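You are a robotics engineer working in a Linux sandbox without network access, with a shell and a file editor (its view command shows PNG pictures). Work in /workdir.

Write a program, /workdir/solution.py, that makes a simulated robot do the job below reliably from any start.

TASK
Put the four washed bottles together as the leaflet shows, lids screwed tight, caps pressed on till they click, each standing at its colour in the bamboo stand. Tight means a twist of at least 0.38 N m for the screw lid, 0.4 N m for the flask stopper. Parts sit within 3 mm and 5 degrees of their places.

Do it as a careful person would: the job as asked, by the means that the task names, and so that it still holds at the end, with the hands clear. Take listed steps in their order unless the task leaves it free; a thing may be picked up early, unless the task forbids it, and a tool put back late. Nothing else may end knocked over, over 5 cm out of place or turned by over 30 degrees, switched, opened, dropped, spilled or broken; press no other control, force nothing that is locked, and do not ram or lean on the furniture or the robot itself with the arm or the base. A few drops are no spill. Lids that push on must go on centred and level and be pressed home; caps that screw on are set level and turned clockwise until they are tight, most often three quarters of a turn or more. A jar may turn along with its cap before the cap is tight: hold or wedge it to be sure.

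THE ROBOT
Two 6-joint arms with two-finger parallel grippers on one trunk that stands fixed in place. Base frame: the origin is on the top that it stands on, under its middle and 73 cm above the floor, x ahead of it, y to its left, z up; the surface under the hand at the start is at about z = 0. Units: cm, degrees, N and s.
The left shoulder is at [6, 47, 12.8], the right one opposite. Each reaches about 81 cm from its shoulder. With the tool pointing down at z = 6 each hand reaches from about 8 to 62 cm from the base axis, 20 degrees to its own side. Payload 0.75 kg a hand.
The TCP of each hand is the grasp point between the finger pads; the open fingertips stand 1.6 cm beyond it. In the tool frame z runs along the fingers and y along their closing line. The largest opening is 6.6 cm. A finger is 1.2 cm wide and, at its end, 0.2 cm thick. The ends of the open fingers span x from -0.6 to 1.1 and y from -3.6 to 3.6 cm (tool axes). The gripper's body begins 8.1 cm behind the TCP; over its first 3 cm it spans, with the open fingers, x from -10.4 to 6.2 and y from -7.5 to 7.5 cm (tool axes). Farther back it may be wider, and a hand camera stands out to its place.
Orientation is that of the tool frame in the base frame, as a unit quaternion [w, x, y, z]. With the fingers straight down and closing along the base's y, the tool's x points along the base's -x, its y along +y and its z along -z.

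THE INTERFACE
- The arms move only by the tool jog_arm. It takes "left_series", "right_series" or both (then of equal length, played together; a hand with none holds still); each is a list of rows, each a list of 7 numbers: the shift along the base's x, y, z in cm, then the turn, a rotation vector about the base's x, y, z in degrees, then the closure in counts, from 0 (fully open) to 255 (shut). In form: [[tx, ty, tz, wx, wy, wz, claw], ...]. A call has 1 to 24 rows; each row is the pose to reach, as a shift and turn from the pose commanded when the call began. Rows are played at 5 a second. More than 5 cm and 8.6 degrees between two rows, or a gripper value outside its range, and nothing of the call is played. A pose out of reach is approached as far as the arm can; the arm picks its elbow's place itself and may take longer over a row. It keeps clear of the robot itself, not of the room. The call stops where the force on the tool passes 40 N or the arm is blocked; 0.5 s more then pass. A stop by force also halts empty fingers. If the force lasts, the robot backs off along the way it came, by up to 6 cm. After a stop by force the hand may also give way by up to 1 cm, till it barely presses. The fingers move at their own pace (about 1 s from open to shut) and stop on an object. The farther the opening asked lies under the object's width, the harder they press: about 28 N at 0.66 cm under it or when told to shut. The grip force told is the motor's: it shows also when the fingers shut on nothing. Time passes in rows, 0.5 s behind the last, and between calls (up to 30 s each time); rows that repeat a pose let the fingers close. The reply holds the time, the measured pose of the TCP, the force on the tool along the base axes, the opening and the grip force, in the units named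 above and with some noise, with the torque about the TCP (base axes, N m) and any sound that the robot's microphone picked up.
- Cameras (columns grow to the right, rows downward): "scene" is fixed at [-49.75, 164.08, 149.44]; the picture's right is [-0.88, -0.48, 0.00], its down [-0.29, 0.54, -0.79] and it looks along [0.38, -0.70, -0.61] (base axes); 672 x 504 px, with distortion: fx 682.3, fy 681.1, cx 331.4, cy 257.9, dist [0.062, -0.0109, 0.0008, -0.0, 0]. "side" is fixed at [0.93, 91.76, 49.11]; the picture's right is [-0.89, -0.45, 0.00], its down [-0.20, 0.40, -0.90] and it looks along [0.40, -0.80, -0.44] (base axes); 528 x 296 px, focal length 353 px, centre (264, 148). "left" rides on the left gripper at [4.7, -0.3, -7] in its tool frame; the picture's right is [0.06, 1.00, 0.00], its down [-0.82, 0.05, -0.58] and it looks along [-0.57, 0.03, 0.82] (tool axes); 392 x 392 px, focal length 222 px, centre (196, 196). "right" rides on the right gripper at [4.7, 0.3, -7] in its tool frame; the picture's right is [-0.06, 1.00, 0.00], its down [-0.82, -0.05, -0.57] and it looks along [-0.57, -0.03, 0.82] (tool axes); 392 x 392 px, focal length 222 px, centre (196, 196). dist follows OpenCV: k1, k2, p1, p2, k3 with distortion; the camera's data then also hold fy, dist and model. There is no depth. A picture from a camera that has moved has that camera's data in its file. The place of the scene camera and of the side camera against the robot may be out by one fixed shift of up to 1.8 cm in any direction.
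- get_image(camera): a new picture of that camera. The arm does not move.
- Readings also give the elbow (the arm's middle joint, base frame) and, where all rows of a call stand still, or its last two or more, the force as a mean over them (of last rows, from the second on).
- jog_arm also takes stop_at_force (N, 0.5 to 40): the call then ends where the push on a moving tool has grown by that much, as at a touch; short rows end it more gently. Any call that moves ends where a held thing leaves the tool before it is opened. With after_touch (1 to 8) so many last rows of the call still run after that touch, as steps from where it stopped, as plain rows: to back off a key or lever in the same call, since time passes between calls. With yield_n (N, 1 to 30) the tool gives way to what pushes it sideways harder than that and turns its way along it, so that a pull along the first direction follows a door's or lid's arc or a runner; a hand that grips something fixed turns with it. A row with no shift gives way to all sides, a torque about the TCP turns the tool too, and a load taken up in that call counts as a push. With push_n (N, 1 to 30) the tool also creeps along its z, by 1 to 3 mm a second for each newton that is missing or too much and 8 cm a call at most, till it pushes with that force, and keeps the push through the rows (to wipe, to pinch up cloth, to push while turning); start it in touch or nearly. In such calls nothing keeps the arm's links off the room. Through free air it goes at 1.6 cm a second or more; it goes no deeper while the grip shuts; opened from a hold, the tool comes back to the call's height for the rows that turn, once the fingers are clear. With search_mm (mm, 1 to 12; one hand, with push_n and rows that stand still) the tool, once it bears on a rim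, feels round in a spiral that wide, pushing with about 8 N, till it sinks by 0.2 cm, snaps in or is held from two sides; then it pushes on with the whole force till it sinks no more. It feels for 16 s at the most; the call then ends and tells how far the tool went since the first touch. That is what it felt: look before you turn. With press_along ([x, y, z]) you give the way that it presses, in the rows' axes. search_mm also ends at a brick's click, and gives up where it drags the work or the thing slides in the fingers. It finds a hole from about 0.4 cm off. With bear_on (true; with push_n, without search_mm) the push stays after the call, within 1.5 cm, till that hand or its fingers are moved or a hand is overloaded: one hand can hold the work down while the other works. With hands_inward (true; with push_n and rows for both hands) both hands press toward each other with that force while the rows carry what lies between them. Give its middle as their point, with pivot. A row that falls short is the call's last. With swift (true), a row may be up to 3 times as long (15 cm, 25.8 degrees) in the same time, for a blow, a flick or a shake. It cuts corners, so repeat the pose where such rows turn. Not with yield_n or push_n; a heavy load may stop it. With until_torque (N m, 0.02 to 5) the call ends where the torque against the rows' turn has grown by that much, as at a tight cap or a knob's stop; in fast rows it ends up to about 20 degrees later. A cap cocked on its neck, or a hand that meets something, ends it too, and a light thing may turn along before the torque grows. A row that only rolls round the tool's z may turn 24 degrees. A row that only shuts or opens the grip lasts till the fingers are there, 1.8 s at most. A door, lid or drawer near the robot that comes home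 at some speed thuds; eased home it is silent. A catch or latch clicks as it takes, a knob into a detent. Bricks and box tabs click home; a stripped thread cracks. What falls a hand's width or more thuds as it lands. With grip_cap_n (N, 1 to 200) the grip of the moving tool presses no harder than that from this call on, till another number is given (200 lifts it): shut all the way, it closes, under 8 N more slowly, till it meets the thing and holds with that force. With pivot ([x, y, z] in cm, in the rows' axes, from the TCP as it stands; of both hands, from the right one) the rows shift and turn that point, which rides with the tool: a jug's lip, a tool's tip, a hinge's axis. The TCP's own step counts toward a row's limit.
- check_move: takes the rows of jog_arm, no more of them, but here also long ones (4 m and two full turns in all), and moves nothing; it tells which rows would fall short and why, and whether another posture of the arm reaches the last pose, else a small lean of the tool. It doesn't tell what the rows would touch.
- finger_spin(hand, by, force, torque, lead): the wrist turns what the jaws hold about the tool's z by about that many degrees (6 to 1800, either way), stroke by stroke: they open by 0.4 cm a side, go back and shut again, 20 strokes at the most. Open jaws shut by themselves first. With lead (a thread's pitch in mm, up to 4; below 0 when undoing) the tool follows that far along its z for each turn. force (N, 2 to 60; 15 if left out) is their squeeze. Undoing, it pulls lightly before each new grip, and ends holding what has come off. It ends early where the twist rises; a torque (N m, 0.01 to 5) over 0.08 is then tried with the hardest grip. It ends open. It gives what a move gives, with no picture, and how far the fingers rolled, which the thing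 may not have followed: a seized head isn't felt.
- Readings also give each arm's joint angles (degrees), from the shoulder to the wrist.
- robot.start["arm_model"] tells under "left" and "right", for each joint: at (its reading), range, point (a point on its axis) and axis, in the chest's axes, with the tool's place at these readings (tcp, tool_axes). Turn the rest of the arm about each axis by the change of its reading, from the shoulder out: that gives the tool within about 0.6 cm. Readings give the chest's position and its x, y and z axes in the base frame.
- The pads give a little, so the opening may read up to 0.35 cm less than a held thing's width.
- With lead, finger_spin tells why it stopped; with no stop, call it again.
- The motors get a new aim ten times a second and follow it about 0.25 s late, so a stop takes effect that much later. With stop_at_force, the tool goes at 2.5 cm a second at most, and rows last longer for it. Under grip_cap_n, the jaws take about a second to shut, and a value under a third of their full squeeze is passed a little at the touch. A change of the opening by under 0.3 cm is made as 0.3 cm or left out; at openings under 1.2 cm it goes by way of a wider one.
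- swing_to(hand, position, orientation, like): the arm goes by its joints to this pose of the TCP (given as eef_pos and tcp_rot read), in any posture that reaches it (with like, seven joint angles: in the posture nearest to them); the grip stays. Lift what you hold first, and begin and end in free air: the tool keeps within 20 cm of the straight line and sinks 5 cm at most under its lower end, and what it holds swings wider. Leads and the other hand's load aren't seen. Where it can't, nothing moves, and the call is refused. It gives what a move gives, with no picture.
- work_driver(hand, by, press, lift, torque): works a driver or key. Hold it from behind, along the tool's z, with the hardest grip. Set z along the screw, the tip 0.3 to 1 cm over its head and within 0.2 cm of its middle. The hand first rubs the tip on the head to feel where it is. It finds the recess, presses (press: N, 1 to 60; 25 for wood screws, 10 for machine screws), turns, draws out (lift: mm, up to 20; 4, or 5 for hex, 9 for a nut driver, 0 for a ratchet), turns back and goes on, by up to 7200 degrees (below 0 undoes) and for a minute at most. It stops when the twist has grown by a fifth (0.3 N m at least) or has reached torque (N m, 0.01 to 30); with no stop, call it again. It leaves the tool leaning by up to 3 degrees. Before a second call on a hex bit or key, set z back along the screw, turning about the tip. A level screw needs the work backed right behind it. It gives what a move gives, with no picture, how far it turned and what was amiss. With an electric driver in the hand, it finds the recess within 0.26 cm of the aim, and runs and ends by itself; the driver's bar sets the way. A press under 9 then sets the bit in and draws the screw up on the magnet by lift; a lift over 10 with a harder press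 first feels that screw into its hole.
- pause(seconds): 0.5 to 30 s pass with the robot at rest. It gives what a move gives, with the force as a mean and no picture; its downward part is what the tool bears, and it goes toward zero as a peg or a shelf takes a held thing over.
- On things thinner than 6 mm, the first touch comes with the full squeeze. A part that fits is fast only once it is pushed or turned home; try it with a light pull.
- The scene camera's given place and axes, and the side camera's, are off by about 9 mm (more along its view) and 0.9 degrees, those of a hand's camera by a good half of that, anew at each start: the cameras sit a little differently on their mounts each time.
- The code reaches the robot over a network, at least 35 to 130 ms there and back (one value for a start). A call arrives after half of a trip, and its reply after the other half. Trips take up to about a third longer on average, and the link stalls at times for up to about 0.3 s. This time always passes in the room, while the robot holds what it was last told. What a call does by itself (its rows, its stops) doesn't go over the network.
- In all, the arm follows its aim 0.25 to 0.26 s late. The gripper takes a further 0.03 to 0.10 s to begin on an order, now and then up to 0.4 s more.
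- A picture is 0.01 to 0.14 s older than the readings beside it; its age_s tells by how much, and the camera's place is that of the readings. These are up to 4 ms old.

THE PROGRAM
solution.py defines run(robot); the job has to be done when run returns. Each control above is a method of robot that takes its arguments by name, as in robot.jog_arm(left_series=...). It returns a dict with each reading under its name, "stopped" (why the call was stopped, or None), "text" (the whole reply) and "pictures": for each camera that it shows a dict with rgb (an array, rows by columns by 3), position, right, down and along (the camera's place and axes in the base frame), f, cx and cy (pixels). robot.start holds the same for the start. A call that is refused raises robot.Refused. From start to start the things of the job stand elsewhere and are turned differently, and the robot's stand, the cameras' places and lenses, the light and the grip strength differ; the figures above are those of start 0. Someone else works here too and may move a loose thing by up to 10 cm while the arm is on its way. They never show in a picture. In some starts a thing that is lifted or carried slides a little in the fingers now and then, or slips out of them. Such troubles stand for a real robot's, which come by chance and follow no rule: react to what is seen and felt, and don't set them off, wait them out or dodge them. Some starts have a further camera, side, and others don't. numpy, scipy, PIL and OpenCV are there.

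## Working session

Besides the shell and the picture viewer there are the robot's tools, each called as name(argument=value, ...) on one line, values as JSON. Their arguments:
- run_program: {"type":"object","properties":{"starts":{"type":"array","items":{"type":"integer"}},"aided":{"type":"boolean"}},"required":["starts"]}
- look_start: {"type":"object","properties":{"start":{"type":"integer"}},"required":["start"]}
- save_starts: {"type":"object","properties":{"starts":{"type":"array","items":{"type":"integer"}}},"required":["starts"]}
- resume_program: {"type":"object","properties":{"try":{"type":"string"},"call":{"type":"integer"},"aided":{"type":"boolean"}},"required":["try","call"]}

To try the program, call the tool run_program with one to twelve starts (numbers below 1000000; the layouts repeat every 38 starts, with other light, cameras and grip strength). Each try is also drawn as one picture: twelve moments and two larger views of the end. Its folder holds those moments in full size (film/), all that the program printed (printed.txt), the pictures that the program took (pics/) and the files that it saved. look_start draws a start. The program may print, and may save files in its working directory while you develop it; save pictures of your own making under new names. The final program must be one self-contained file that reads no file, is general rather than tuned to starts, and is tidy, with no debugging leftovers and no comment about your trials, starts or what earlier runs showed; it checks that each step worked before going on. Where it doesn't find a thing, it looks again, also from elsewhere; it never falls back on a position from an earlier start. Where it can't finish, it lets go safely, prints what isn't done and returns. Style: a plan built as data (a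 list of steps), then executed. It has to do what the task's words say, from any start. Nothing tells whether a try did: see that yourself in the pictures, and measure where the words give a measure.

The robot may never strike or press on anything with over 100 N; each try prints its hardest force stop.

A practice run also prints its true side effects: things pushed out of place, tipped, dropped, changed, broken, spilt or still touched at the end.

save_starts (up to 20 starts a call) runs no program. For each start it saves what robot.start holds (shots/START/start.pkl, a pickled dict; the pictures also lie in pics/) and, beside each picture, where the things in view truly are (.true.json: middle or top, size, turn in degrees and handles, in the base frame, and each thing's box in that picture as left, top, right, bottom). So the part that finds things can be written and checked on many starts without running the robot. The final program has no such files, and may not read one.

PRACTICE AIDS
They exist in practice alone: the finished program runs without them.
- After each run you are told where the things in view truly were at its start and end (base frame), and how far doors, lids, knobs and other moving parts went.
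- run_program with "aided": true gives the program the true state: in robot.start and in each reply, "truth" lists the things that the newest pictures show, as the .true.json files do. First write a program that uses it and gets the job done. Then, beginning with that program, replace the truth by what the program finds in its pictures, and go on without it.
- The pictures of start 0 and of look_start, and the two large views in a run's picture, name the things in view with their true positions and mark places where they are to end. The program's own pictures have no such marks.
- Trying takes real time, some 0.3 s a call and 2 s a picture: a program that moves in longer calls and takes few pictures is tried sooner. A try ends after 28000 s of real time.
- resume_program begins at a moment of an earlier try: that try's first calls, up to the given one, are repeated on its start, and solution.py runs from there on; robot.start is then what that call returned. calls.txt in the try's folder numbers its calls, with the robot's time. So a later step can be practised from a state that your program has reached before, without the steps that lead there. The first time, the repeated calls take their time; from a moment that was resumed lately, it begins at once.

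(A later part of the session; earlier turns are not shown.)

```bash
cd /workdir; cat src/30_see.py src/35_find.py
```

```text
# --------------------------------------------------------------------------- measuring in pictures

FOCAL, CENTRE, SIZE = 222.3, 195.5, 392
HUES = {"green": (132, 32, .28), "blue": (220, 22, .33), "red": (357, 15, .42), "yellow": (46, 8, .5), "wood": (32, 9, .26)}


def project(eye, axes, points):
    local = (points - eye) @ axes
    return FOCAL * local[..., :2] / np.maximum(local[..., 2:], 0.3) + CENTRE


def sample(layer, pixels):
    """Values of a picture layer between its pixels."""
    flat = np.clip(pixels.reshape(-1, 2), -2, SIZE + 1).astype(np.float32)
    grid = np.vstack([flat, np.zeros((256 - len(flat) % 256, 2), np.float32)]).reshape(-1, 256, 2)
    values = cv2.remap(layer, grid[..., 0], grid[..., 1], cv2.INTER_LINEAR, borderMode=cv2.BORDER_CONSTANT)
    return values.reshape(-1, *layer.shape[2:])[:len(flat)].reshape(*pixels.shape[:-1], *layer.shape[2:])


def blurred(layer, sigma):
    return cv2.GaussianBlur(layer.astype(np.float32), (0, 0), sigma)


def ramp(value, low, high):
    return np.clip((value - low) / (high - low), 0, 1).astype(np.float32)


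def ridges(image):
    """For each pixel on an edge, the doubled angle of its normal as a vector up to 1 long."""
    right, down = (cv2.Sobel(image, cv2.CV_32F, *way, scale=0.25) for way in ((1, 0), (0, 1)))
    xx, xy, yy = (right * right).sum(2), (right * down).sum(2), (down * down).sum(2)
    power = xx + yy + 1e-9
    weight = power / cv2.dilate(power, np.ones((3, 3), np.uint8)) / (power + 0.06 ** 2)
    return np.dstack([(xx - yy) * weight, 2 * xy * weight])


def finger_corners(width, way):
    """One finger as its camera sees it: outer edge, the two corners of the tip, inner edge (tool frame)."""
    return np.array([[1.437, 1.758, -2.0], [0.715, 0.18, 1.6], [0.715, 0, 1.6], [-0.267, 0, 1.6],
                     [-2.498, 0.618, -4.5]]) * [1, way, 1] + [0, way * width / 2, 0]


class View:
    """What a hand camera can see at these joint readings, past fingers that are this far apart."""

    def __init__(self, model, q, width):
        self.model, self.q, self.width = model, q, width
        self.eye, self.axes = model.camera(q)
        self.mask_fingers()

    def mask_fingers(self):
        free = np.ones((SIZE, SIZE), np.uint8)
        for way in (-1, 1):
            outer, *tip, inner = project(*self.model.mount(), finger_corners(self.width, way))
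            beyond = inner + unit(inner - tip[-1]) * 500
            side = CENTRE + way * 900
            cv2.fillPoly(free, [np.int32([(side, outer[1]), outer, *tip, beyond, (side, beyond[1])])], 0)
        free[[0, -1]] = free[:, [0, -1]] = 0
        self.free = cv2.erode(free, np.ones((7, 7), np.uint8))

    def pixels(self, points):
        return project(self.eye, self.axes, points)

    def shows(self, points):
        return (sample(self.free, self.pixels(points)) > 0.9) & ((points - self.eye) @ self.axes[:, 2] > 2)

    def rays(self, pixels):
        return np.concatenate([(pixels - CENTRE) / FOCAL, np.ones(pixels.shape[:-1] + (1,))], -1) @ self.axes.T

    def on_level(self, pixels, height):
        rays = self.rays(pixels)
        return self.eye + rays * ((height - self.eye[2]) / np.minimum(rays[..., 2:], -0.05))

    def shift(self, step):
        self.eye, self.axes = self.eye + step[:3], spin(step[3:]) @ self.axes


class Shot(View):
    """A picture of a hand camera, with the table's colour made white."""

    def __init__(self, arm, picture):
        eye, axes, slope = slopes(lambda q: arm.model.camera(q, np.zeros(20)), arm.q)
        told = np.array(picture["position"]), np.c_[picture["right"], picture["down"], picture["along"]]
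        weight = 1 / np.repeat([0.03, 0.08], 3)
        slope, miss = slope * weight[:, None], difference(*told, eye, axes) * weight
        super().__init__(arm.model, arm.q + np.linalg.solve(slope.T @ slope + np.eye(6) / 0.2 ** 2, slope.T @ miss), arm.width)
        rgb = picture["rgb"]
        soft = blurred(rgb, 1.0)
        high, low = soft.max(2), soft.min(2)
        grey = (high - low < 0.35 * high) & (high < 250) & (self.free > 0)
        grey &= high >= np.percentile(high[grey], 40) if grey.sum() > 500 else False
        white = np.median(soft[grey], 0) if grey.any() else np.full(3, 180, np.float32)
        self.image = blurred(rgb / white, 0.7)
        self.ridges = ridges(self.image)
        hue, strength, value = cv2.split(cv2.cvtColor(blurred(rgb / white, 0.8), cv2.COLOR_RGB2HSV))
        tints = {colour: ramp(np.abs((hue - middle + 180) % 360 - 180), spread * 1.25, spread * 0.75)
                 * ramp(strength, least - 0.08, least + 0.08) * ramp(value, 0.06, 0.14)
                 for colour, (middle, spread, least) in HUES.items()}
        tints["wood"] *= ramp(strength, 0.76, 0.66)
        tints["black"] = ramp(value, 0.62, 0.48) * ramp(strength * value, 0.12, 0.07)
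        busy = np.sqrt(blurred((value - blurred(value, 2)) ** 2, 1.6))
        tints["plain"] = ramp(strength * value, 0.14, 0.08) * ramp(busy, 0.012, 0.035)
        self.tints = {colour: (layer * 255).astype(np.uint8) for colour, layer in tints.items()}

    def tint(self, colour):
        return self.tints[colour] * np.float32(1 / 255)


def normals_of(eye, axes, points, tangents):
    pixels = project(eye, axes, points)
    along = unit(project(eye, axes, points + 0.01 * tangents) - pixels)
    return pixels, np.c_[-along[:, 1], along[:, 0]]


def profiles(layer, pixels, normals, reach):
    """A layer's values across each edge, in half pixels, averaged a little along it."""
    steps = np.arange(-reach - 1, reach + 1.01, 0.5)
    line = pixels[:, None] + steps[:, None] * normals[:, None]
    along = np.c_[-normals[:, 1], normals[:, 0]][:, None]
    return steps[1:-1], sum(sample(layer, line + k * along) for k in (-1, 0, 1)) / 3


def peaks(steps, contrast):
    """Place and height of the best peak in each row, nearer ones preferred; height 0 if there is none."""
    inner = contrast[:, 1:-1]
    local = (inner >= contrast[:, :-2]) & (inner >= contrast[:, 2:])
    best = (inner * local * (1 - 0.6 * (steps[1:-1] / steps[-1]) ** 2)).argmax(1)
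    rows = np.arange(len(best))
    left, top, right = (contrast[rows, best + k] for k in range(3))
    place = steps[best + 1] + 0.25 * np.clip((left - right) / np.minimum(left - 2 * top + right, -1e-9), -1, 1)
    return place, top * local[rows, best]


def visible_outline(shot, thing, others):
    """The edge points of a thing that should show in a picture, and their tangents (world frame)."""
    eye = thing.to_own(shot.eye)
    points, tangents = thing.shape.outline(eye, 3.5 * np.linalg.norm(eye) / FOCAL)
    keep = shot.shows(thing.to_world(points))
    keep[keep] = ~thing.shape.hides(points[keep], eye, -0.04)
    points, tangents = thing.to_world(points[keep]), tangents[keep] @ thing.axes.T
    keep = ~hidden(shot, points, [other for other in others if other is not thing])
    return points[keep], tangents[keep]


def hidden(shot, points, things, margin=0.12):
    out = np.zeros(len(points), bool)
    rays = unit(points - shot.eye)
    for thing in things:
        middle = thing.to_world([0, 0, thing.shape.height / 2]) - shot.eye
        size = math.hypot(thing.shape.radius, thing.shape.height / 2) + margin
        near = (rays @ middle) ** 2 > middle @ middle - size ** 2
        if near.any():
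            out[near] |= thing.shape.hides(thing.to_own(points[near]), thing.to_own(shot.eye), margin)
    return out


class Edges:
    """Where the outline of a thing was found in a picture, searched within reach pixels."""

    def __init__(self, shot, thing, others, reach):
        self.shot, self.thing = shot, thing
        points, tangents = visible_outline(shot, thing, others)
        pixels, normals = normals_of(shot.eye, shot.axes, points, tangents)
        steps, values = profiles(shot.image, pixels, normals, reach)
        place, contrast = peaks(steps, np.linalg.norm(values[:, 2:] - values[:, :-2], axis=2))
        found = pixels + place[:, None] * normals
        keep = (contrast > 0.025) & (sample(shot.free, found) > 0.9)
        self.expected, self.points = len(points), thing.to_own(points[keep])
        self.normals, self.found, self.trust = normals[keep], found[keep], np.minimum(contrast[keep] / 0.1, 1)

    def misses(self):
        """World points, their misses in pixels, and how these grow as the points move."""
        shot, points = self.shot, self.thing.to_world(self.points)
        pixels = shot.pixels(points)
        depth = np.maximum((points - shot.eye) @ shot.axes[:, 2], 0.3)
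        growth = np.c_[self.normals * FOCAL, -(self.normals * (pixels - CENTRE)).sum(1)] / depth[:, None]
        return points, ((pixels - self.found) * self.normals).sum(1), growth @ shot.axes.T

    def weights(self, miss, scale):
        return self.trust / (1 + (miss / scale) ** 2) / 0.8 ** 2

    def agreement(self):
        """How many of the expected edge points lie on an edge, and their share."""
        count = float((self.trust * (np.abs(self.misses()[1]) < 0.9)).sum())
        return count, count / max(self.expected, 1)


def motion_rows(points, growth, pivot):
    return np.hstack([growth, np.radians(np.cross(points - pivot, growth))])


def fit(shots, thing, others, freedom, pivot=None, reaches=(5, 3, 2, 1.5)):
    """Moves a thing onto its edges. freedom's rows are the motions allowed, each one standard error long.

    Returns how many edge points agree in the end, their share, and the variance left of each freedom.
    """
    pivot = (thing.at if pivot is None else pivot).copy()
    freedom = np.asarray(freedom, float)
    used = np.zeros(len(freedom))
    for reach in reaches:
        found = [Edges(shot, thing, others, reach) for shot in shots]
        for _ in range(3):
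            normal, pull = np.eye(len(freedom)), used.copy()
            for edges in found:
                points, miss, growth = edges.misses()
                rows = motion_rows(points, growth, pivot) @ freedom.T
                weighted = rows.T * edges.weights(miss, reach / 3.5)
                normal, pull = normal + weighted @ rows, pull + weighted @ miss
            step = -np.linalg.solve(normal, pull)
            thing.shift(step @ freedom, pivot)
            used, pivot = used + step, pivot + (step @ freedom)[:3]
    count = sum(edges.agreement()[0] for edges in found)
    return count, count / max(sum(edges.expected for edges in found), 1), np.diag(np.linalg.inv(normal))


def lock(shot, thing, others, span):
    """Shifts a thing on its level, by up to span, to where its outline lies best on edges. Returns how well (up to 1)."""
    step = np.linalg.norm(thing.to_world([0, 0, thing.shape.height]) - shot.eye) / FOCAL
    for span, step in ((span, max(step, span / 16)), (1.2 * max(step, span / 16), step / 2)):
        points, tangents = visible_outline(shot, thing, others)
        if len(points) < 8:
            return 0.0
        points, tangents = points[::len(points) // 120 + 1], tangents[::len(points) // 120 + 1]
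        x, y = normals_of(shot.eye, shot.axes, points, tangents)[1].T
        steps = np.arange(-round(span / step), round(span / step) + 1) * step
        shifts = np.stack(np.meshgrid(steps, steps, [0.0]), -1).reshape(-1, 3)
        pixels = shot.pixels(points + shifts[:, None])
        matches = ((sample(shot.ridges, pixels) * np.c_[x * x - y * y, 2 * x * y]).sum(2) * sample(shot.free, pixels)).mean(1)
        best = (matches - 0.04 * (shifts ** 2).sum(1) / span ** 2).argmax()
        thing.at = thing.at + shifts[best]
    return float(matches[best])


def anneal(score, starts, spread, rng, rounds=7, keep=25):
    """Random search for the best score, beginning with these candidates and narrowing as it goes."""
    for step in range(rounds):
        best = starts[np.argsort(-score(starts))[:keep]]
        jitter = rng.normal(size=(30 * keep, starts.shape[1])) * spread * 0.72 ** step
        starts = np.vstack([best, np.repeat(best, 30, 0) + jitter])
    values = score(starts)
    return starts[values.argmax()], values.max()


# --------------------------------------------------------------------------- calibrating the arms

def fit_mount(shots):
    """Finds the camera's place on its gripper from the outline of the fingers."""
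    model = shots[0].model
    corners = [(finger_corners(shots[0].width, way), way) for way in (-1, 1)]
    points, tangents = joined([(edge[0], edge[1] * way) for c, way in corners for edge in (
        stroke(c[2], c[3], 5, 0.22), stroke(c[3], c[4], 24, 0.04), stroke(c[0], c[1], 24, 0.06))])
    greys = [shot.image.mean(2) for shot in shots]
    soft = blurred(np.clip(np.max(greys, 0), 0.3, 0.65), 2)
    shifts = np.stack(np.meshgrid(*[np.arange(-1.35, 1.36, 0.15)] * 3), -1).reshape(-1, 1, 3)
    normals = normals_of(model.lens, model.lens_axes, points, tangents)[1]
    pixels = np.clip(project(model.lens + shifts, model.lens_axes, points), 5, SIZE - 6)
    error = np.zeros(20)
    error[14:17] = shifts[(sample(soft, pixels + 4 * normals) - sample(soft, pixels - 4 * normals)).sum(1).argmax(), 0]
    for reach in (8, 5, 3, 2, 2, 2):
        lens, axes = model.mount(error)
        pixels, normals = normals_of(lens, axes, points, tangents)
        depth = (points - lens) @ axes[:, 2]
        growth = (np.c_[normals * FOCAL, -(normals * (pixels - CENTRE)).sum(1)] / depth[:, None]) @ axes.T
        rows = motion_rows(points, growth, lens)
        normal = np.diag(Model.SPREAD[14:] ** -2.0)
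        pull = normal @ error[14:]
        for grey in greys:
            steps, values = profiles(grey, pixels, normals, reach)
            place, contrast = peaks(steps, (values[:, 2:] - values[:, :-2]) * (values[:, :-2] < 0.7))
            good = (contrast > 0.05) & (pixels > reach + 2).all(1) & (pixels < SIZE - reach - 3).all(1)
            weighted = rows.T * good / (1 + (place * 4 / reach) ** 2) / (0.1 * len(greys))
            normal, pull = normal + weighted @ rows, pull + weighted @ place
        error[14:] -= np.linalg.solve(normal, pull)
    model.error[14:] = model.prior[14:] = error[14:]
    model.prior_weight[14:, 14:] = normal
    for shot in shots:
        shot.mask_fingers()


def spot_stand(shot, stand, doubt, rng):
    """Finds the stand by its colours, then turns and shifts the picture's camera to fit its edges.

    doubt is how far (degrees) the camera may be turned. A stand not yet found is put where it is seen.
    """
    shape, top = stand.shape, stand.shape.height
    along = np.linspace(-17, 17, 11)
    layers = [(blurred(shot.tint("wood"), 1.5), [(x, y, top) for x in along for y in (-2.7, 0.3, 3.6)], 1.0),
              (blurred(shot.tint("wood"), 1.5), [(x, y, 2) for x in along for y in (-8, 8)]
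               + [(x, y, 2) for x in (-21, 21) for y in (-3, -1, 1, 3)], -1.0)]
    layers += [(blurred(shot.tint(colour), 2.5), [(x + d, shape.MARK_Y, top) for d in (-1.5, 0, 1.5)], 3.0)
               for colour, (x, _) in shape.HOLES.items()]
    wrist = shot.model.tool(shot.q)[3]

    def score(guess):
        turn = np.swapaxes(spin(guess[:, 3:]), 1, 2)
        total = -0.5 * (guess[:, 3:] ** 2).sum(1) / doubt ** 2
        for layer, points, weight in layers:
            world = np.array(points) @ about(2, -guess[:, 2]) + np.c_[guess[:, :2], np.zeros(len(guess))][:, None]
            total += weight * sample(layer, shot.pixels((world - wrist) @ np.swapaxes(turn, 1, 2) + wrist)).sum(1)
        return total

    count = 5000
    turns = rng.normal(size=(count, 3)) * doubt
    if stand.at is None:
        wood = np.argwhere(cv2.erode(shot.tint("wood") * shot.free, np.ones((3, 3))) > 0.7)[:, ::-1]
        if len(wood) < 300:
            return 0
        places = np.c_[shot.on_level(wood[rng.integers(len(wood), size=count)].astype(float), top)[:, :2],
                       rng.uniform(-180, 180, count)]
        turns *= 0.3
    else:
        yaw = math.degrees(math.atan2(stand.axes[1, 0], stand.axes[0, 0]))
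        places = np.r_[stand.at[:2], yaw] + rng.normal(size=(count, 3)) * 0.4 * doubt
    spread = np.r_[1.5, 1.5, 4, np.full(3, doubt * 0.5)] * (1 if stand.at is None else 0.6)
    guess = anneal(score, np.c_[places, turns], spread, rng, rounds=9)[0]
    seen = Thing(stand.name, stand.colour, shape, np.r_[guess[:2], 0], about(2, guess[2]))
    flat = seen.at, seen.axes
    seen.shift(np.r_[0, 0, 0, -guess[3:]], wrist)
    agreeing, share, _ = fit([shot], seen, [], np.diag([1, 1, 1, 3, 3, 3]), shot.eye, (8, 6, 4, 3, 2, 1.5))
    if agreeing < 70 or share < 0.42:
        return 0
    if stand.at is None:
        stand.at, stand.axes = flat
    shot.eye, shot.axes = stand.to_world(seen.to_own(shot.eye)), stand.axes @ seen.axes.T @ shot.axes
    return agreeing


def adjust(shots, things, reaches):
    """Fits the arms' errors, the cameras' poses and the things' places on the table to all edges at once."""
    models = list({shot.model.side: shot.model for shot in shots}.values())
    blocks, size = {}, 0
    for item, length in [(m, 20) for m in models] + [(t, 3) for t in things] + [(s, 6) for s in shots]:
        blocks[id(item)], size = np.arange(size, size + length), size + length
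    stray = np.repeat([0.06, 0.12], 3)
    for reach in reaches:
        found = [Edges(shot, thing, things, reach) for shot in shots for thing in things
                 if shot.shows(thing.to_world([[0, 0, 0], [0, 0, thing.shape.height], [8, 0, 3], [-8, 0, 3]])).any()]
        for turn in range(3):
            normal, pull = np.eye(size) * 1e-3, np.zeros(size)

            def add(items, rows, miss, weights):
                index = np.concatenate([blocks[id(item)] for item in items])
                normal[np.ix_(index, index)] += (rows.T * weights) @ rows
                pull[index] += (rows.T * weights) @ miss

            for edges in found:
                points, miss, growth = edges.misses()
                rows = np.hstack([motion_rows(points, growth, edges.thing.at)[:, [0, 1, 5]],
                                  -motion_rows(points, growth, edges.shot.eye)])
                add([edges.thing, edges.shot], rows, miss, edges.weights(miss, reach / 3.5))
            for shot in shots:
                eye, axes, slope = slopes(lambda error: shot.model.camera(shot.q, error), shot.model.error)
                miss = difference(shot.eye, shot.axes, eye, axes)
                shot.stray = np.linalg.norm(miss / stray)
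                add([shot.model, shot], np.hstack([-slope, np.eye(6)]), miss, stray ** -2 / (1 + (shot.stray / 6) ** 2))
            for model in models:
                index = blocks[id(model)]
                normal[np.ix_(index, index)] += model.prior_weight
                pull[index] += model.prior_weight @ (model.error - model.prior)
            step = -np.linalg.solve(normal, pull)
            for model in models:
                model.error += step[blocks[id(model)]]
            for thing in things:
                x, y, yaw = step[blocks[id(thing)]]
                thing.shift(np.array([x, y, 0, 0, 0, yaw]), thing.at)
            for shot in shots:
                shot.shift(step[blocks[id(shot)]])


def fit_arms(shots, stand):
    """Fits the arms' errors and the stand's place to the camera poses that spot_stand found."""
    models = list({shot.model.side: shot.model for shot in shots}.values())
    size, stray = 20 * len(models) + 3, np.repeat([0.15, 0.3], 3)
    for turn in range(8):
        normal, pull = np.eye(size) * 1e-3, np.zeros(size)
        for shot in shots:
            eye, axes, slope = slopes(lambda error: shot.model.camera(shot.q, error), shot.model.error)
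            miss = difference(shot.eye, shot.axes, eye, axes)
            rows = np.zeros((6, size))
            first = 20 * models.index(shot.model)
            rows[:, first:first + 20] = -slope
            rows[:, -3:] = np.c_[np.eye(6)[:, :2], np.r_[np.radians(np.cross(UP, shot.eye - stand.at)), UP]]
            shot.stray = np.linalg.norm(miss / stray)
            weighted = rows.T * stray ** -2 / (1 + (shot.stray / max(4, 60 / 2 ** turn)) ** 2)
            normal, pull = normal + weighted @ rows, pull + weighted @ miss
        for k, model in enumerate(models):
            normal[20 * k:20 * k + 20, 20 * k:20 * k + 20] += model.prior_weight
            pull[20 * k:20 * k + 20] += model.prior_weight @ (model.error - model.prior)
        step = -np.linalg.solve(normal, pull)
        for k, model in enumerate(models):
            model.error += step[20 * k:20 * k + 20]
        poses = [(stand.to_own(shot.eye), stand.axes.T @ shot.axes) for shot in shots]
        stand.shift(np.array([step[-3], step[-2], 0, 0, 0, step[-1]]), stand.at)
        for shot, (eye, axes) in zip(shots, poses):
            shot.eye, shot.axes = stand.to_world(eye), stand.axes @ axes


# --------------------------------------------------------------------------- finding things

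def post_points(x, y, radius, height):
    return np.vstack([ring(radius, z, 12, x, y)[0] for z in (0, height)])


def hull_points(thing, margin=0.35):
    shape = thing.shape
    if isinstance(shape, StandShape):
        return thing.to_world([(x * 18.9, y * 5.1, z) for x in (-1, 1) for y in (-1, 1) for z in (0, 3.6)])
    return thing.to_world(np.vstack([ring(r + margin, z + margin * (z > 0), 12)[0] for r, z in shape.outer]))


def unexplained(shot, bodies):
    """The pixels that neither the fingers nor any of these convex bodies (sets of points) cover."""
    mask = shot.free.copy()
    for points in bodies:
        ahead = (points - shot.eye) @ shot.axes[:, 2] > 1
        if ahead.any():
            pixels = np.clip(shot.pixels(points), -5000, 5000)
            cv2.fillConvexPoly(mask, cv2.convexHull(pixels.astype(np.int32)), 0)
    return cv2.erode(mask, np.ones((3, 3), np.uint8))


def colour_template(shape):
    """Points (across, towards the eye, up) that lie within a standing shape's outline, and just beyond it."""
    heights = np.linspace(0, shape.height, 2 * int(shape.height / 4.5) + 5)[1::2]
    inside = [(x * r, y * r, z) for z, r in zip(heights, shape.radius_at(heights)) for x, y in ((-.7, 0), (.7, 0), (0, .8))]
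    top = shape.outer[shape.outer[:, 0] > 0.6 * shape.radius][-1]
    inside += [(x * top[0], -0.65 * top[0], top[1]) for x in (-0.35, 0.35)]
    beyond = shape.radius + 0.8
    outside = [(way * beyond, 0, z) for z in heights for way in (-1, 1)]
    outside += [(x * beyond, y * (beyond + 0.2), z) for x in (-0.3, 0.3) for y, z in ((-1, shape.height), (1, 0))]
    return np.array(inside), np.array(outside)


def likeness(views, thing, places):
    """For each place, how far the thing's colour fills its outline and ends there (up to 1), and each view's say."""
    templates, scores, says = colour_template(thing.shape), [], []
    for shot, mask in views:
        towards = unit((shot.eye - places) * [1, 1, 0])
        frames = np.stack([np.cross(UP, towards), towards, np.broadcast_to(UP, towards.shape)], 1)
        means, shares = [], []
        for template in templates:
            points = places[:, None] + template @ frames
            pixels = shot.pixels(points)
            seen = sample(mask, pixels) * ((points - shot.eye) @ shot.axes[:, 2] > 2)
            means.append((sample(shot.tints[thing.colour], pixels) / 255 * seen).sum(1) / np.maximum(seen.sum(1), 1))
            shares.append(seen.mean(1))
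        scores.append(means[0] - means[1])
        says.append(shares[0] ** 2 * shares[1] * np.minimum(1, 40 / np.linalg.norm(places - shot.eye, axis=1)) ** 3)
    scores, says = np.array(scores), np.array(says)
    return (scores * says).sum(0) / (says.sum(0) + 0.05), says


def coloured_places(views, thing, places):
    """Those of the places where the middle of the thing would show its colour in the views that see it."""
    points, total, count = places + thing.shape.height / 2 * UP, 0, 0.01
    for shot, mask in views:
        pixels = shot.pixels(points)
        seen = sample(mask, pixels) * ((points - shot.eye) @ shot.axes[:, 2] > 2)
        tint = cv2.dilate(shot.tints[thing.colour], np.ones((5, 5), np.uint8))
        total, count = total + sample(tint, pixels) / 255 * seen, count + seen
    return places[total / count > 0.4]


def best_place(views, thing, places, others):
    """Where among these places a thing most likely stands, and how well it fits there (0.3 and more is good)."""
    places, best = coloured_places(views, thing, places), (None, 0.0)
    if not len(places):
        return best
    scores, says = likeness(views, thing, places)
    for _ in range(4):
        index = scores.argmax()
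        if scores[index] < 0.15:
            break
        fits, say = [], says[:, index]
        chosen = [k for k in np.argsort(-say)[:5] if say[k] > 0.15 * say.max()]
        for k in chosen:
            probe = Thing(thing.name, thing.colour, thing.shape, places[index].copy())
            fits.append([lock(views[k][0], probe, others, 1.5), *probe.at])
        match, *place = np.average(fits, 0, say[chosen])
        if math.sqrt(scores[index]) * match > best[1]:
            best = np.array(place), math.sqrt(scores[index]) * match
        scores[np.linalg.norm(places - places[index], axis=1) < 2.5] = 0
    return best


def point_cloud(shots):
    """Printed and other distinct spots that two pictures share."""
    sift, matcher, features, cloud = cv2.SIFT_create(900), cv2.BFMatcher(), [], [np.zeros((0, 3))]
    for shot in shots:
        spots, looks = sift.detectAndCompute(np.clip(shot.image.mean(2) * 170, 0, 255).astype(np.uint8), shot.free)
        if len(spots) < 5:
            continue
        rays = unit(shot.rays(np.array([spot.pt for spot in spots]) - 0.25))
        for eye, other_rays, other_looks in features:
            base = shot.eye - eye
            if 5 < np.linalg.norm(base) < 35:
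                pairs = np.array([(a.queryIdx, a.trainIdx) for a, b in matcher.knnMatch(looks, other_looks, k=2)
                                  if a.distance < 0.8 * b.distance], int).reshape(-1, 2)
                mine, theirs = rays[pairs[:, 0]], other_rays[pairs[:, 1]]
                normal = np.cross(mine, theirs)
                square = np.maximum((normal ** 2).sum(1), 1e-9)
                near, far = ((np.cross(-base, ray) * normal).sum(1) / square for ray in (theirs, mine))
                good = (np.abs(normal @ base) < 0.008 * near * np.sqrt(square)) & (square > 0.02) & (near > 10) & (far > 10)
                cloud.append((shot.eye + mine * near[:, None])[good])
        features.append((shot.eye, rays, looks))
    return np.vstack(cloud)


def find_leaflet(cloud, stand, rng):
    """The middle of the leaflet's lower edge and its axes (x pointing behind it), from its printed spots."""
    points = cloud[(cloud[:, 2] > 3) & (cloud[:, 2] < 30) & (cloud[:, 0] > stand.at[0])]
    if len(points) < 30:
        return None
    triples = points[rng.integers(len(points), size=(500, 3))]
    normals = unit(np.cross(triples[:, 1] - triples[:, 0], triples[:, 2] - triples[:, 0]))
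    near = (np.abs(normals @ points.T - (normals * triples[:, 0]).sum(1)[:, None]) < 0.4) & normals.any(1)[:, None]
    points = points[near[near.sum(1).argmax()]]
    middle = points.mean(0)
    normal = np.linalg.svd(points - middle, full_matrices=False)[2][2]
    behind = unit(normal * [1, 1, 0]) * np.sign(normal[0])
    along = np.cross(UP, behind)
    slope = np.cross(normal, along)
    foot = middle - slope * middle[2] / slope[2]
    return foot + along * np.percentile((points - foot) @ along, [1, 99]).mean(), np.c_[behind, along, UP]
```

```bash
cd /workdir; cat src/40_arm.py src/50_plan.py
```

```text
# --------------------------------------------------------------------------- driving an arm

class Arm:
    """One arm: its readings, and moves that allow for the friction in its soft joints."""

    def __init__(self, robot, side):
        self.robot, self.side, self.model = robot, side, Model(side)
        self.claw, self.held = 0, None
        self.read(robot.start)
        self.lag, self.lag_known = self.band(self.q, 0), False

    def read(self, reply):
        """Takes the readings of a reply; the joints are sharpened by the finer reading of the TCP."""
        def value(name):
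            return np.array(reply[f"{self.side}_{name}"], float)

        told, rot = np.delete(value("joint angles"), 2), value("tcp_rot")
        weight = 1 / np.repeat([0.015, 0.08], 3)
        tcp, axes, slope = slopes(lambda q: forward(self.side, q), told)
        miss = difference(value("eef_pos"), Rotation.from_quat(np.roll(rot, -1)).as_matrix(), tcp, axes) * weight
        slope = slope * weight[:, None]
        self.q = told + np.linalg.solve(slope.T @ slope + np.eye(6) / 0.035 ** 2, slope.T @ miss)
        self.width, self.squeeze = float(value("gripper_width")), float(value("finger_force"))
        self.force, self.torque = value("contact_force"), value("torque")
        self.stopped, self.text = reply.get("stopped"), reply.get("text", "")

    def pose(self):
        return self.model.tool(self.q)[:2]

    def band(self, q, way):
        """By how much the command must lead each joint that moves this way (-1 to 1)."""
        lever = np.linalg.norm((forward(self.side, q)[3] - SHOULDER[self.side])[:2])
        middle = np.array([0, -0.027 * lever, -0.3, 0, -0.14, 0.05])
        return middle + way * np.array([0.18, 0.4 + 0.015 * lever, 0.45, 0.2, 0.28, 0.2])

    def play(self, path, **options):
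        """Sends up to 24 joint vectors as the rows of one call. True if it ran to its end."""
        start, way, last = self.q, np.zeros(6), self.q
        origin, origin_axes = forward(self.side, start + self.lag)[:2]
        rows, at, at_axes = [], origin, origin_axes
        for q in path:
            way, last = np.clip(way + (q - last) / np.array([.2, .1, .12, .3, .3, .3]), -1, 1), q
            aim = q + self.band(q, way)
            tcp, axes = forward(self.side, aim)[:2]
            step = difference(tcp, axes, at, at_axes)
            pieces = int(max(np.linalg.norm(step[:3]) / 4.9, np.linalg.norm(step[3:]) / 8.4)) + 1
            for part in np.arange(1, pieces + 1) / pieces:
                rows.append(difference(at + step[:3] * part, spin(step[3:] * part) @ at_axes, origin, origin_axes))
            at, at_axes = tcp, axes
        self.jog(rows[:24], **options)
        if self.stopped or options or len(rows) > 24:
            self.forget_lag(start)
        else:
            self.learn_lag(aim - self.q, way, start)
        return not self.stopped

    def jog(self, rows, **options):
        series = [[float(x) for x in row] + [int(self.claw)] for row in rows]
        self.read(self.robot.jog_arm(**{self.side + "_series": series}, **options))

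    def forget_lag(self, start):
        self.lag, self.lag_known = self.band(self.q, np.clip((self.q - start) / 0.5, -1, 1) * 0.5), False

    def learn_lag(self, lag, way, start):
        moved = (np.abs(way) > 0.9) & (np.abs(self.q - start) > 0.15)
        far = np.abs(self.q - start).max() > 15 or not self.lag_known
        usual = self.band(self.q, way)
        gain = np.where(moved, 0.8 if far else np.array([.4, .8, .5, .4, .4, .4]), np.array([.3, 0, 0, .3, .3, .3]))
        self.lag = np.clip(lag + gain * (usual - lag), self.band(self.q, -1) - 0.15, self.band(self.q, 1) + 0.15)
        self.lag_known = True

    def follow(self, corners, pace=3.4):
        """Goes by straight lines in joint space through these corners, easing in and out."""
        knots = np.vstack([self.q, *corners])
        dense = np.vstack([np.linspace(a, b, 25)[:-1] for a, b in zip(knots, knots[1:])] + [knots[-1]])
        tcp, axes = forward(self.side, dense)[:2]
        turned = np.linalg.norm(spin_of(axes[1:] @ np.swapaxes(axes[:-1], 1, 2)), axis=1)
        cost = np.max([np.linalg.norm(np.diff(tcp, axis=0), axis=1) / pace, turned / (2.1 * pace),
                       np.abs(np.diff(dense, axis=0)).max(1) / (2.6 * pace)], axis=0)
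        along = np.r_[0, np.cumsum(cost)]
        ease = min(1.5, along[-1])
        count = int(math.ceil(along[-1] + ease + 1e-6))
        speed = np.minimum(np.minimum(np.arange(1, count + 1), np.arange(count, 0, -1)) / 2.5, 1)
        marks = np.cumsum(speed) / speed.sum() * along[-1]
        path = np.stack([np.interp(marks, along, dense[:, j]) for j in range(6)], 1)
        return all(self.play(piece) for piece in np.array_split(path, math.ceil(count / 21)))

    def reach(self, point, goal, axes, pace=2.5):
        """Takes a point of the tool frame along a straight line to goal."""
        tcp, now = self.pose()
        at, q, corners = tcp + now @ point, self.q, []
        turn = spin_of(axes @ now.T)
        count = int(max(np.linalg.norm(goal - at) / 3, np.linalg.norm(turn) / 15)) + 1
        for part in np.arange(1, count + 1) / count:
            q = self.model.refine(q, point, at + (goal - at) * part, spin(turn * part) @ now)
            corners.append(q)
        return self.follow(corners, pace)

    def settle(self, point, goal, axes, within=0.08, height=0.15, tries=7):
        """Corrects until a point of the tool frame is at goal; the last bit is left to the wrist."""
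        for _ in range(tries):
            tcp, now = self.pose()
            miss = difference(goal, axes, tcp + now @ point, now)
            side, level = np.linalg.norm(miss[:2]), np.linalg.norm(miss[3:5])
            if side < within and abs(miss[2]) < height and level < 1.0:
                return True
            if side < 0.25 and abs(miss[2]) < height and level < 0.7:
                def pose_of(q):
                    at, tool = self.model.tool(q)[:2]
                    return at + tool @ point, tool

                slope = slopes(pose_of, self.q)[2][:2, 3:5]
                q = self.q.copy()
                q[3:5] += np.linalg.solve(slope.T @ slope + 0.002 * np.eye(2), slope.T @ miss[:2])
            else:
                q = self.model.refine(self.q, point, goal, axes)
            if not self.play([q]):
                break
        return False

    def set_width(self, width, **options):
        self.claw = int(round(255 * (1 - np.clip(width, 0, OPEN) / OPEN)))
        self.jog([np.zeros(6)], **options)
# --------------------------------------------------------------------------- keeping clear of things

# Balls (x, y, z, radius) in the tool frame that cover one finger, measured from its pad, and the gripper's body.
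FINGER = np.array([[.22, .1, 1.2, .55], [.1, .45, .2, .9], [0, .9, -1.5, 1.5], [-.2, 1.4, -4, 2.3], [0, 1.5, -6.6, 2.6]])
BODY = np.array([[0, -5.4, -9.8, 2.6], [0, -2, -9.8, 2.8], [0, 2, -9.8, 2.8], [0, 5.4, -9.8, 2.6], [4.2, 0, -8.9, 2.5],
                 [4, 0, -12, 2.7], [0, 0, -13.5, 4], [0, 0, -17.5, 4.2], [0, 0, -21, 4.6], [-4.5, 0, -12.5, 3],
                 [-8, -2, -12.5, 3], [-8, 2, -12.5, 3], [-8, -2, -15.5, 3], [-8, 2, -15.5, 3]])
# Upright cylinders (x, y, radius, height) of the robot itself: the camera post and the arms' feet.
TRUNK = [(-1, -1.5, 6.5, 70)] + [(6, y, r, h) for y in (-47, 47) for r, h in ((10, 2.5), (6, 16))]


@dataclass
class Hold:
    """A thing in the fingers and its pose in the tool frame."""
    thing: Thing
    at: np.ndarray
    axes: np.ndarray
    share: float  # of its outline that was found in the last picture

    @classmethod
    def of(cls, thing, tcp, tool, share=0.85):
        return cls(thing, (thing.at - tcp) @ tool, tool.T @ thing.axes, share)

    def upright(self, tool):
        """The tool axes nearest to these with which the thing is upright."""
        return spin(np.degrees(np.cross(tool @ self.axes[:, 2], UP))) @ tool

    def carry(self, tcp, tool):
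        self.thing.at, self.thing.axes = tcp + tool @ self.at, tool @ self.axes

    def balls(self):
        shape = self.thing.shape
        points = np.vstack([ring(max(shape.radius_at(z) - 0.3, 0), z, 7)[0]
                            for z in np.linspace(0.35, shape.height - 0.35, int(shape.height / 3) + 2)])
        return np.c_[points @ self.axes.T + self.at, np.full(len(points), 0.35)]


def outside(*gaps):
    """Distance from a convex body, given how far a point lies beyond each of its faces."""
    gaps = np.stack(np.broadcast_arrays(*gaps))
    return np.linalg.norm(np.maximum(gaps, 0), axis=0) + np.minimum(gaps.max(0), 0)


def arm_balls(model, q, width, hold=None):
    """Centres (poses x balls x 3) and radii of the balls that cover an arm; the last seven are its links."""
    fingers = [FINGER * [1, way, 1, 1] + [0, way * width / 2, 0, 0] for way in (-1, 1)]
    balls = np.vstack(fingers + [BODY] + ([hold.balls()] if hold else []))
    tcp, axes, elbow, wrist = model.tool(np.atleast_2d(q))
    links = [wrist + (elbow - wrist) * part for part in (0.2, 0.4, 0.6, 0.8, 1)]
    links += [elbow + (SHOULDER[model.side] - elbow) * part for part in (0.25, 0.5)]
    centres = np.concatenate([balls[:, :3] @ np.swapaxes(axes, 1, 2) + tcp[:, None], np.stack(links, 1)], 1)
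    return centres, np.r_[balls[:, 3], np.full(7, 4.5)]


class Room:
    """What stands on the table, and ways for an arm between it all."""

    def __init__(self, arms, things):
        self.arms, self.things = arms, things
        self.leaflet = None  # the middle of its lower edge, and its axes with x pointing behind it
        self.clutter = []  # upright cylinders round whatever else was seen
        self.span = (-57.0, 57.0)
        self.rng = np.random.default_rng(1)

    def standing(self):
        held = [arm.held.thing for arm in self.arms if arm.held]
        return [thing for thing in self.things if thing.at is not None and thing not in held]

    def add_clutter(self, cloud):
        """Marks groups of spots above the table that belong to nothing known."""
        cloud = cloud[(cloud[:, 2] > 1.5) & (cloud[:, 2] < 18) & (cloud[:, 0] > 45) & (cloud[:, 0] < 78) & (np.abs(cloud[:, 1]) < 75)]
        cloud = cloud[self.distance(cloud) > 2.5] if len(cloud) else cloud
        cloud = cloud[(np.linalg.norm(cloud[:, None] - cloud, axis=-1) < 3).sum(1) > 5]
        for x, y, z in cloud[np.argsort(-cloud[:, 2])]:
            if self.from_posts(np.array([x, y, z]), self.clutter) > 0:
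                self.clutter.append((x, y, 1.5, z + 1))

    def behind_leaflet(self, points):
        if self.leaflet is None:
            return np.full(points.shape[:-1], 99.0)
        depth, along, height = np.moveaxis((points - self.leaflet[0]) @ self.leaflet[1], -1, 0)
        return outside(np.abs(along) - 21.5, np.maximum(height * 0.5 - depth * 0.866, height - 27), depth - 24)

    def bodies(self, ignore=()):
        """Sets of points whose hulls cover all that is known to be in the way of a look at the table."""
        bodies = [hull_points(thing) for thing in self.things if thing.at is not None and thing not in ignore]
        bodies += [post_points(*post) for post in TRUNK]
        if self.leaflet is not None:
            side = [(-0.8, 0), (15, 27.5), (24, 0)]
            bodies.append([(x, y, z) for x, z in side for y in (-22, 22)] @ self.leaflet[1].T + self.leaflet[0])
        return bodies

    def free_places(self, middle, reach, spacing, ignore=()):
        """A grid of the places on the table, round middle, where a thing could stand."""
        steps = np.arange(-reach, reach + 0.01, spacing)
        places = np.stack(np.meshgrid(middle[0] + steps, middle[1] + steps, [0.0]), -1).reshape(-1, 3)
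        away = np.min([np.linalg.norm(places[:, :2] - shoulder[:2], axis=1) for shoulder in SHOULDER.values()], 0)
        places = places[(places[:, 0] > -4) & (places[:, 0] < 77) & (np.abs(places[:, 1]) < 85) & (away < 76)]
        return places[np.minimum(self.distance(places + UP, ignore), self.from_posts(places + UP, TRUNK)) > 1]

    def distance(self, points, ignore=()):
        """From points to the nearest thing on the table."""
        nearest = self.behind_leaflet(points)
        low, high = points.reshape(-1, 3).min(0) - 6, points.reshape(-1, 3).max(0) + 6
        for thing in self.standing():
            shape = thing.shape
            if thing in ignore or np.linalg.norm(np.clip(thing.at, low, high) - thing.at) > shape.radius + shape.height:
                continue
            x, y, z = np.moveaxis(thing.to_own(points), -1, 0)
            level = np.abs(z - shape.height / 2) - shape.height / 2
            if isinstance(shape, StandShape):
                nearest = np.minimum(nearest, outside(np.abs(x) - shape.HALF[0], np.abs(y) - shape.HALF[1], level))
            else:
                nearest = np.minimum(nearest, outside(np.hypot(x, y) - shape.radius, level))
        return np.minimum(nearest, self.from_posts(points, self.clutter))

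    @staticmethod
    def from_posts(points, posts):
        if not len(posts):
            return np.full(points.shape[:-1], 99.0)
        x, y, radius, height = np.transpose(posts)
        points = points[..., None]
        return outside(np.hypot(points[..., 0, :] - x, points[..., 1, :] - y) - radius, points[..., 2, :] - height).min(-1)

    def clearance(self, arm, q, width=None, hold=None, ignore=(), floor=0.0):
        """For each pose, the least gap between the arm (with what it holds) and anything else."""
        centres, radii = arm_balls(arm.model, q, arm.width if width is None else width, hold)
        gaps = self.distance(centres, [*ignore, hold.thing] if hold else ignore)
        gaps = np.min([gaps, centres[..., 2] - floor, 81 - centres[..., 0],
                       centres[..., 1] - self.span[0] + 5, self.span[1] + 5 - centres[..., 1]], 0)
        gaps[:, :-7] = np.minimum(gaps[:, :-7], self.from_posts(centres[:, :-7], TRUNK))
        gaps = (gaps - radii).min(1)
        for other in self.arms:
            if other is not arm:
                theirs, sizes = arm_balls(other.model, other.q, other.width, other.held)
                if np.abs(centres[..., 1] - theirs[0, :, 1].mean()).min() < 35:
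                    apart = np.linalg.norm(centres[:, :, None] - theirs[0], axis=-1) - radii[:, None] - sizes
                    gaps = np.minimum(gaps, apart.min((1, 2)) - 1)
        return gaps

    def waypoints(self, arm, start, goal):
        """Poses that a way from start to goal may lead through: near its ends, and all over the table."""
        tcp, axes = arm.model.tool(np.array([start, goal]))[:2]
        rng, count, side = self.rng, 260, arm.side
        end = rng.integers(2, size=count)
        near = np.arange(count) < count * 0.55
        offsets = rng.normal(size=(count, 3)) * rng.uniform(0, 9, (count, 1))
        offsets[:, 2] = rng.uniform(0, 22, count)
        offsets[:24, :2] = 0
        between = tcp[0] + (tcp[1] - tcp[0]) * rng.random((count, 1)) + rng.normal(size=(count, 3)) * 12
        between[:, 2] = rng.uniform(tcp[:, 2].min(), 38, count)
        points = np.where(near[:, None], tcp[end] + offsets, between)
        swing = about(2, heading(side, points) - heading(side, tcp)[end])
        tools = swing @ axes[end]
        if not arm.held:
            tools[~near] = tool_axes(heading(side, points[~near]), rng.uniform(0, 30, (~near).sum()))
        q = arm.model.joints(points, tools)
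        return q[in_range(q)]

    def route(self, arm, goal, margin=1.8):
        """Corners of a way in joint space from where the arm is to goal, or None."""
        start, hold = arm.q, arm.held
        ends = arm.model.tool(np.array([start, goal]))[0]
        slack = self.clearance(arm, np.array([start, goal]), hold=hold) - 0.15

        def is_clear(q):
            tcp, axes = arm.model.tool(q)[:2]
            needed = (slack + 0.3 * np.linalg.norm(tcp[:, None] - ends, axis=-1)).min(1).clip(None, margin)
            upright = (axes @ hold.axes)[:, 2, 2] > upright_enough if hold else True
            return (self.clearance(arm, q, hold=hold) >= needed) & upright

        def length(a, b):
            lever = np.array([0.8, 0.8, 0.6, 0.3, 0.35, 0.15])
            return np.linalg.norm((a - b) * lever, axis=-1)

        def passable(a, b):
            return is_clear(np.linspace(a, b, int(length(a, b) / 2) + 3)[1:-1]).all()

        if hold:
            upright_enough = min(0.975, (arm.model.tool(np.array([start, goal]))[1] @ hold.axes)[:, 2, 2].min() - 0.01)
        if passable(start, goal):
            return [goal]
        nodes = self.waypoints(arm, start, goal)
        nodes = np.vstack([start, goal, nodes[is_clear(nodes)]])
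        costs, passed = length(nodes[:, None], nodes) + 4, set()
        costs[0, 1] = costs[1, 0] = np.inf
        for _ in range(400):
            before = dijkstra(costs, indices=0, return_predecessors=True)[1]
            if before[1] < 0:
                return None
            way = [1]
            while way[0]:
                way.insert(0, before[way[0]])
            for a, b in sorted(zip(way, way[1:]), key=min):
                if (a, b) not in passed and not passable(nodes[a], nodes[b]):
                    costs[a, b] = costs[b, a] = np.inf
                    break
                passed.add((a, b))
            else:
                return list(nodes[way[1:]])
        return None
```

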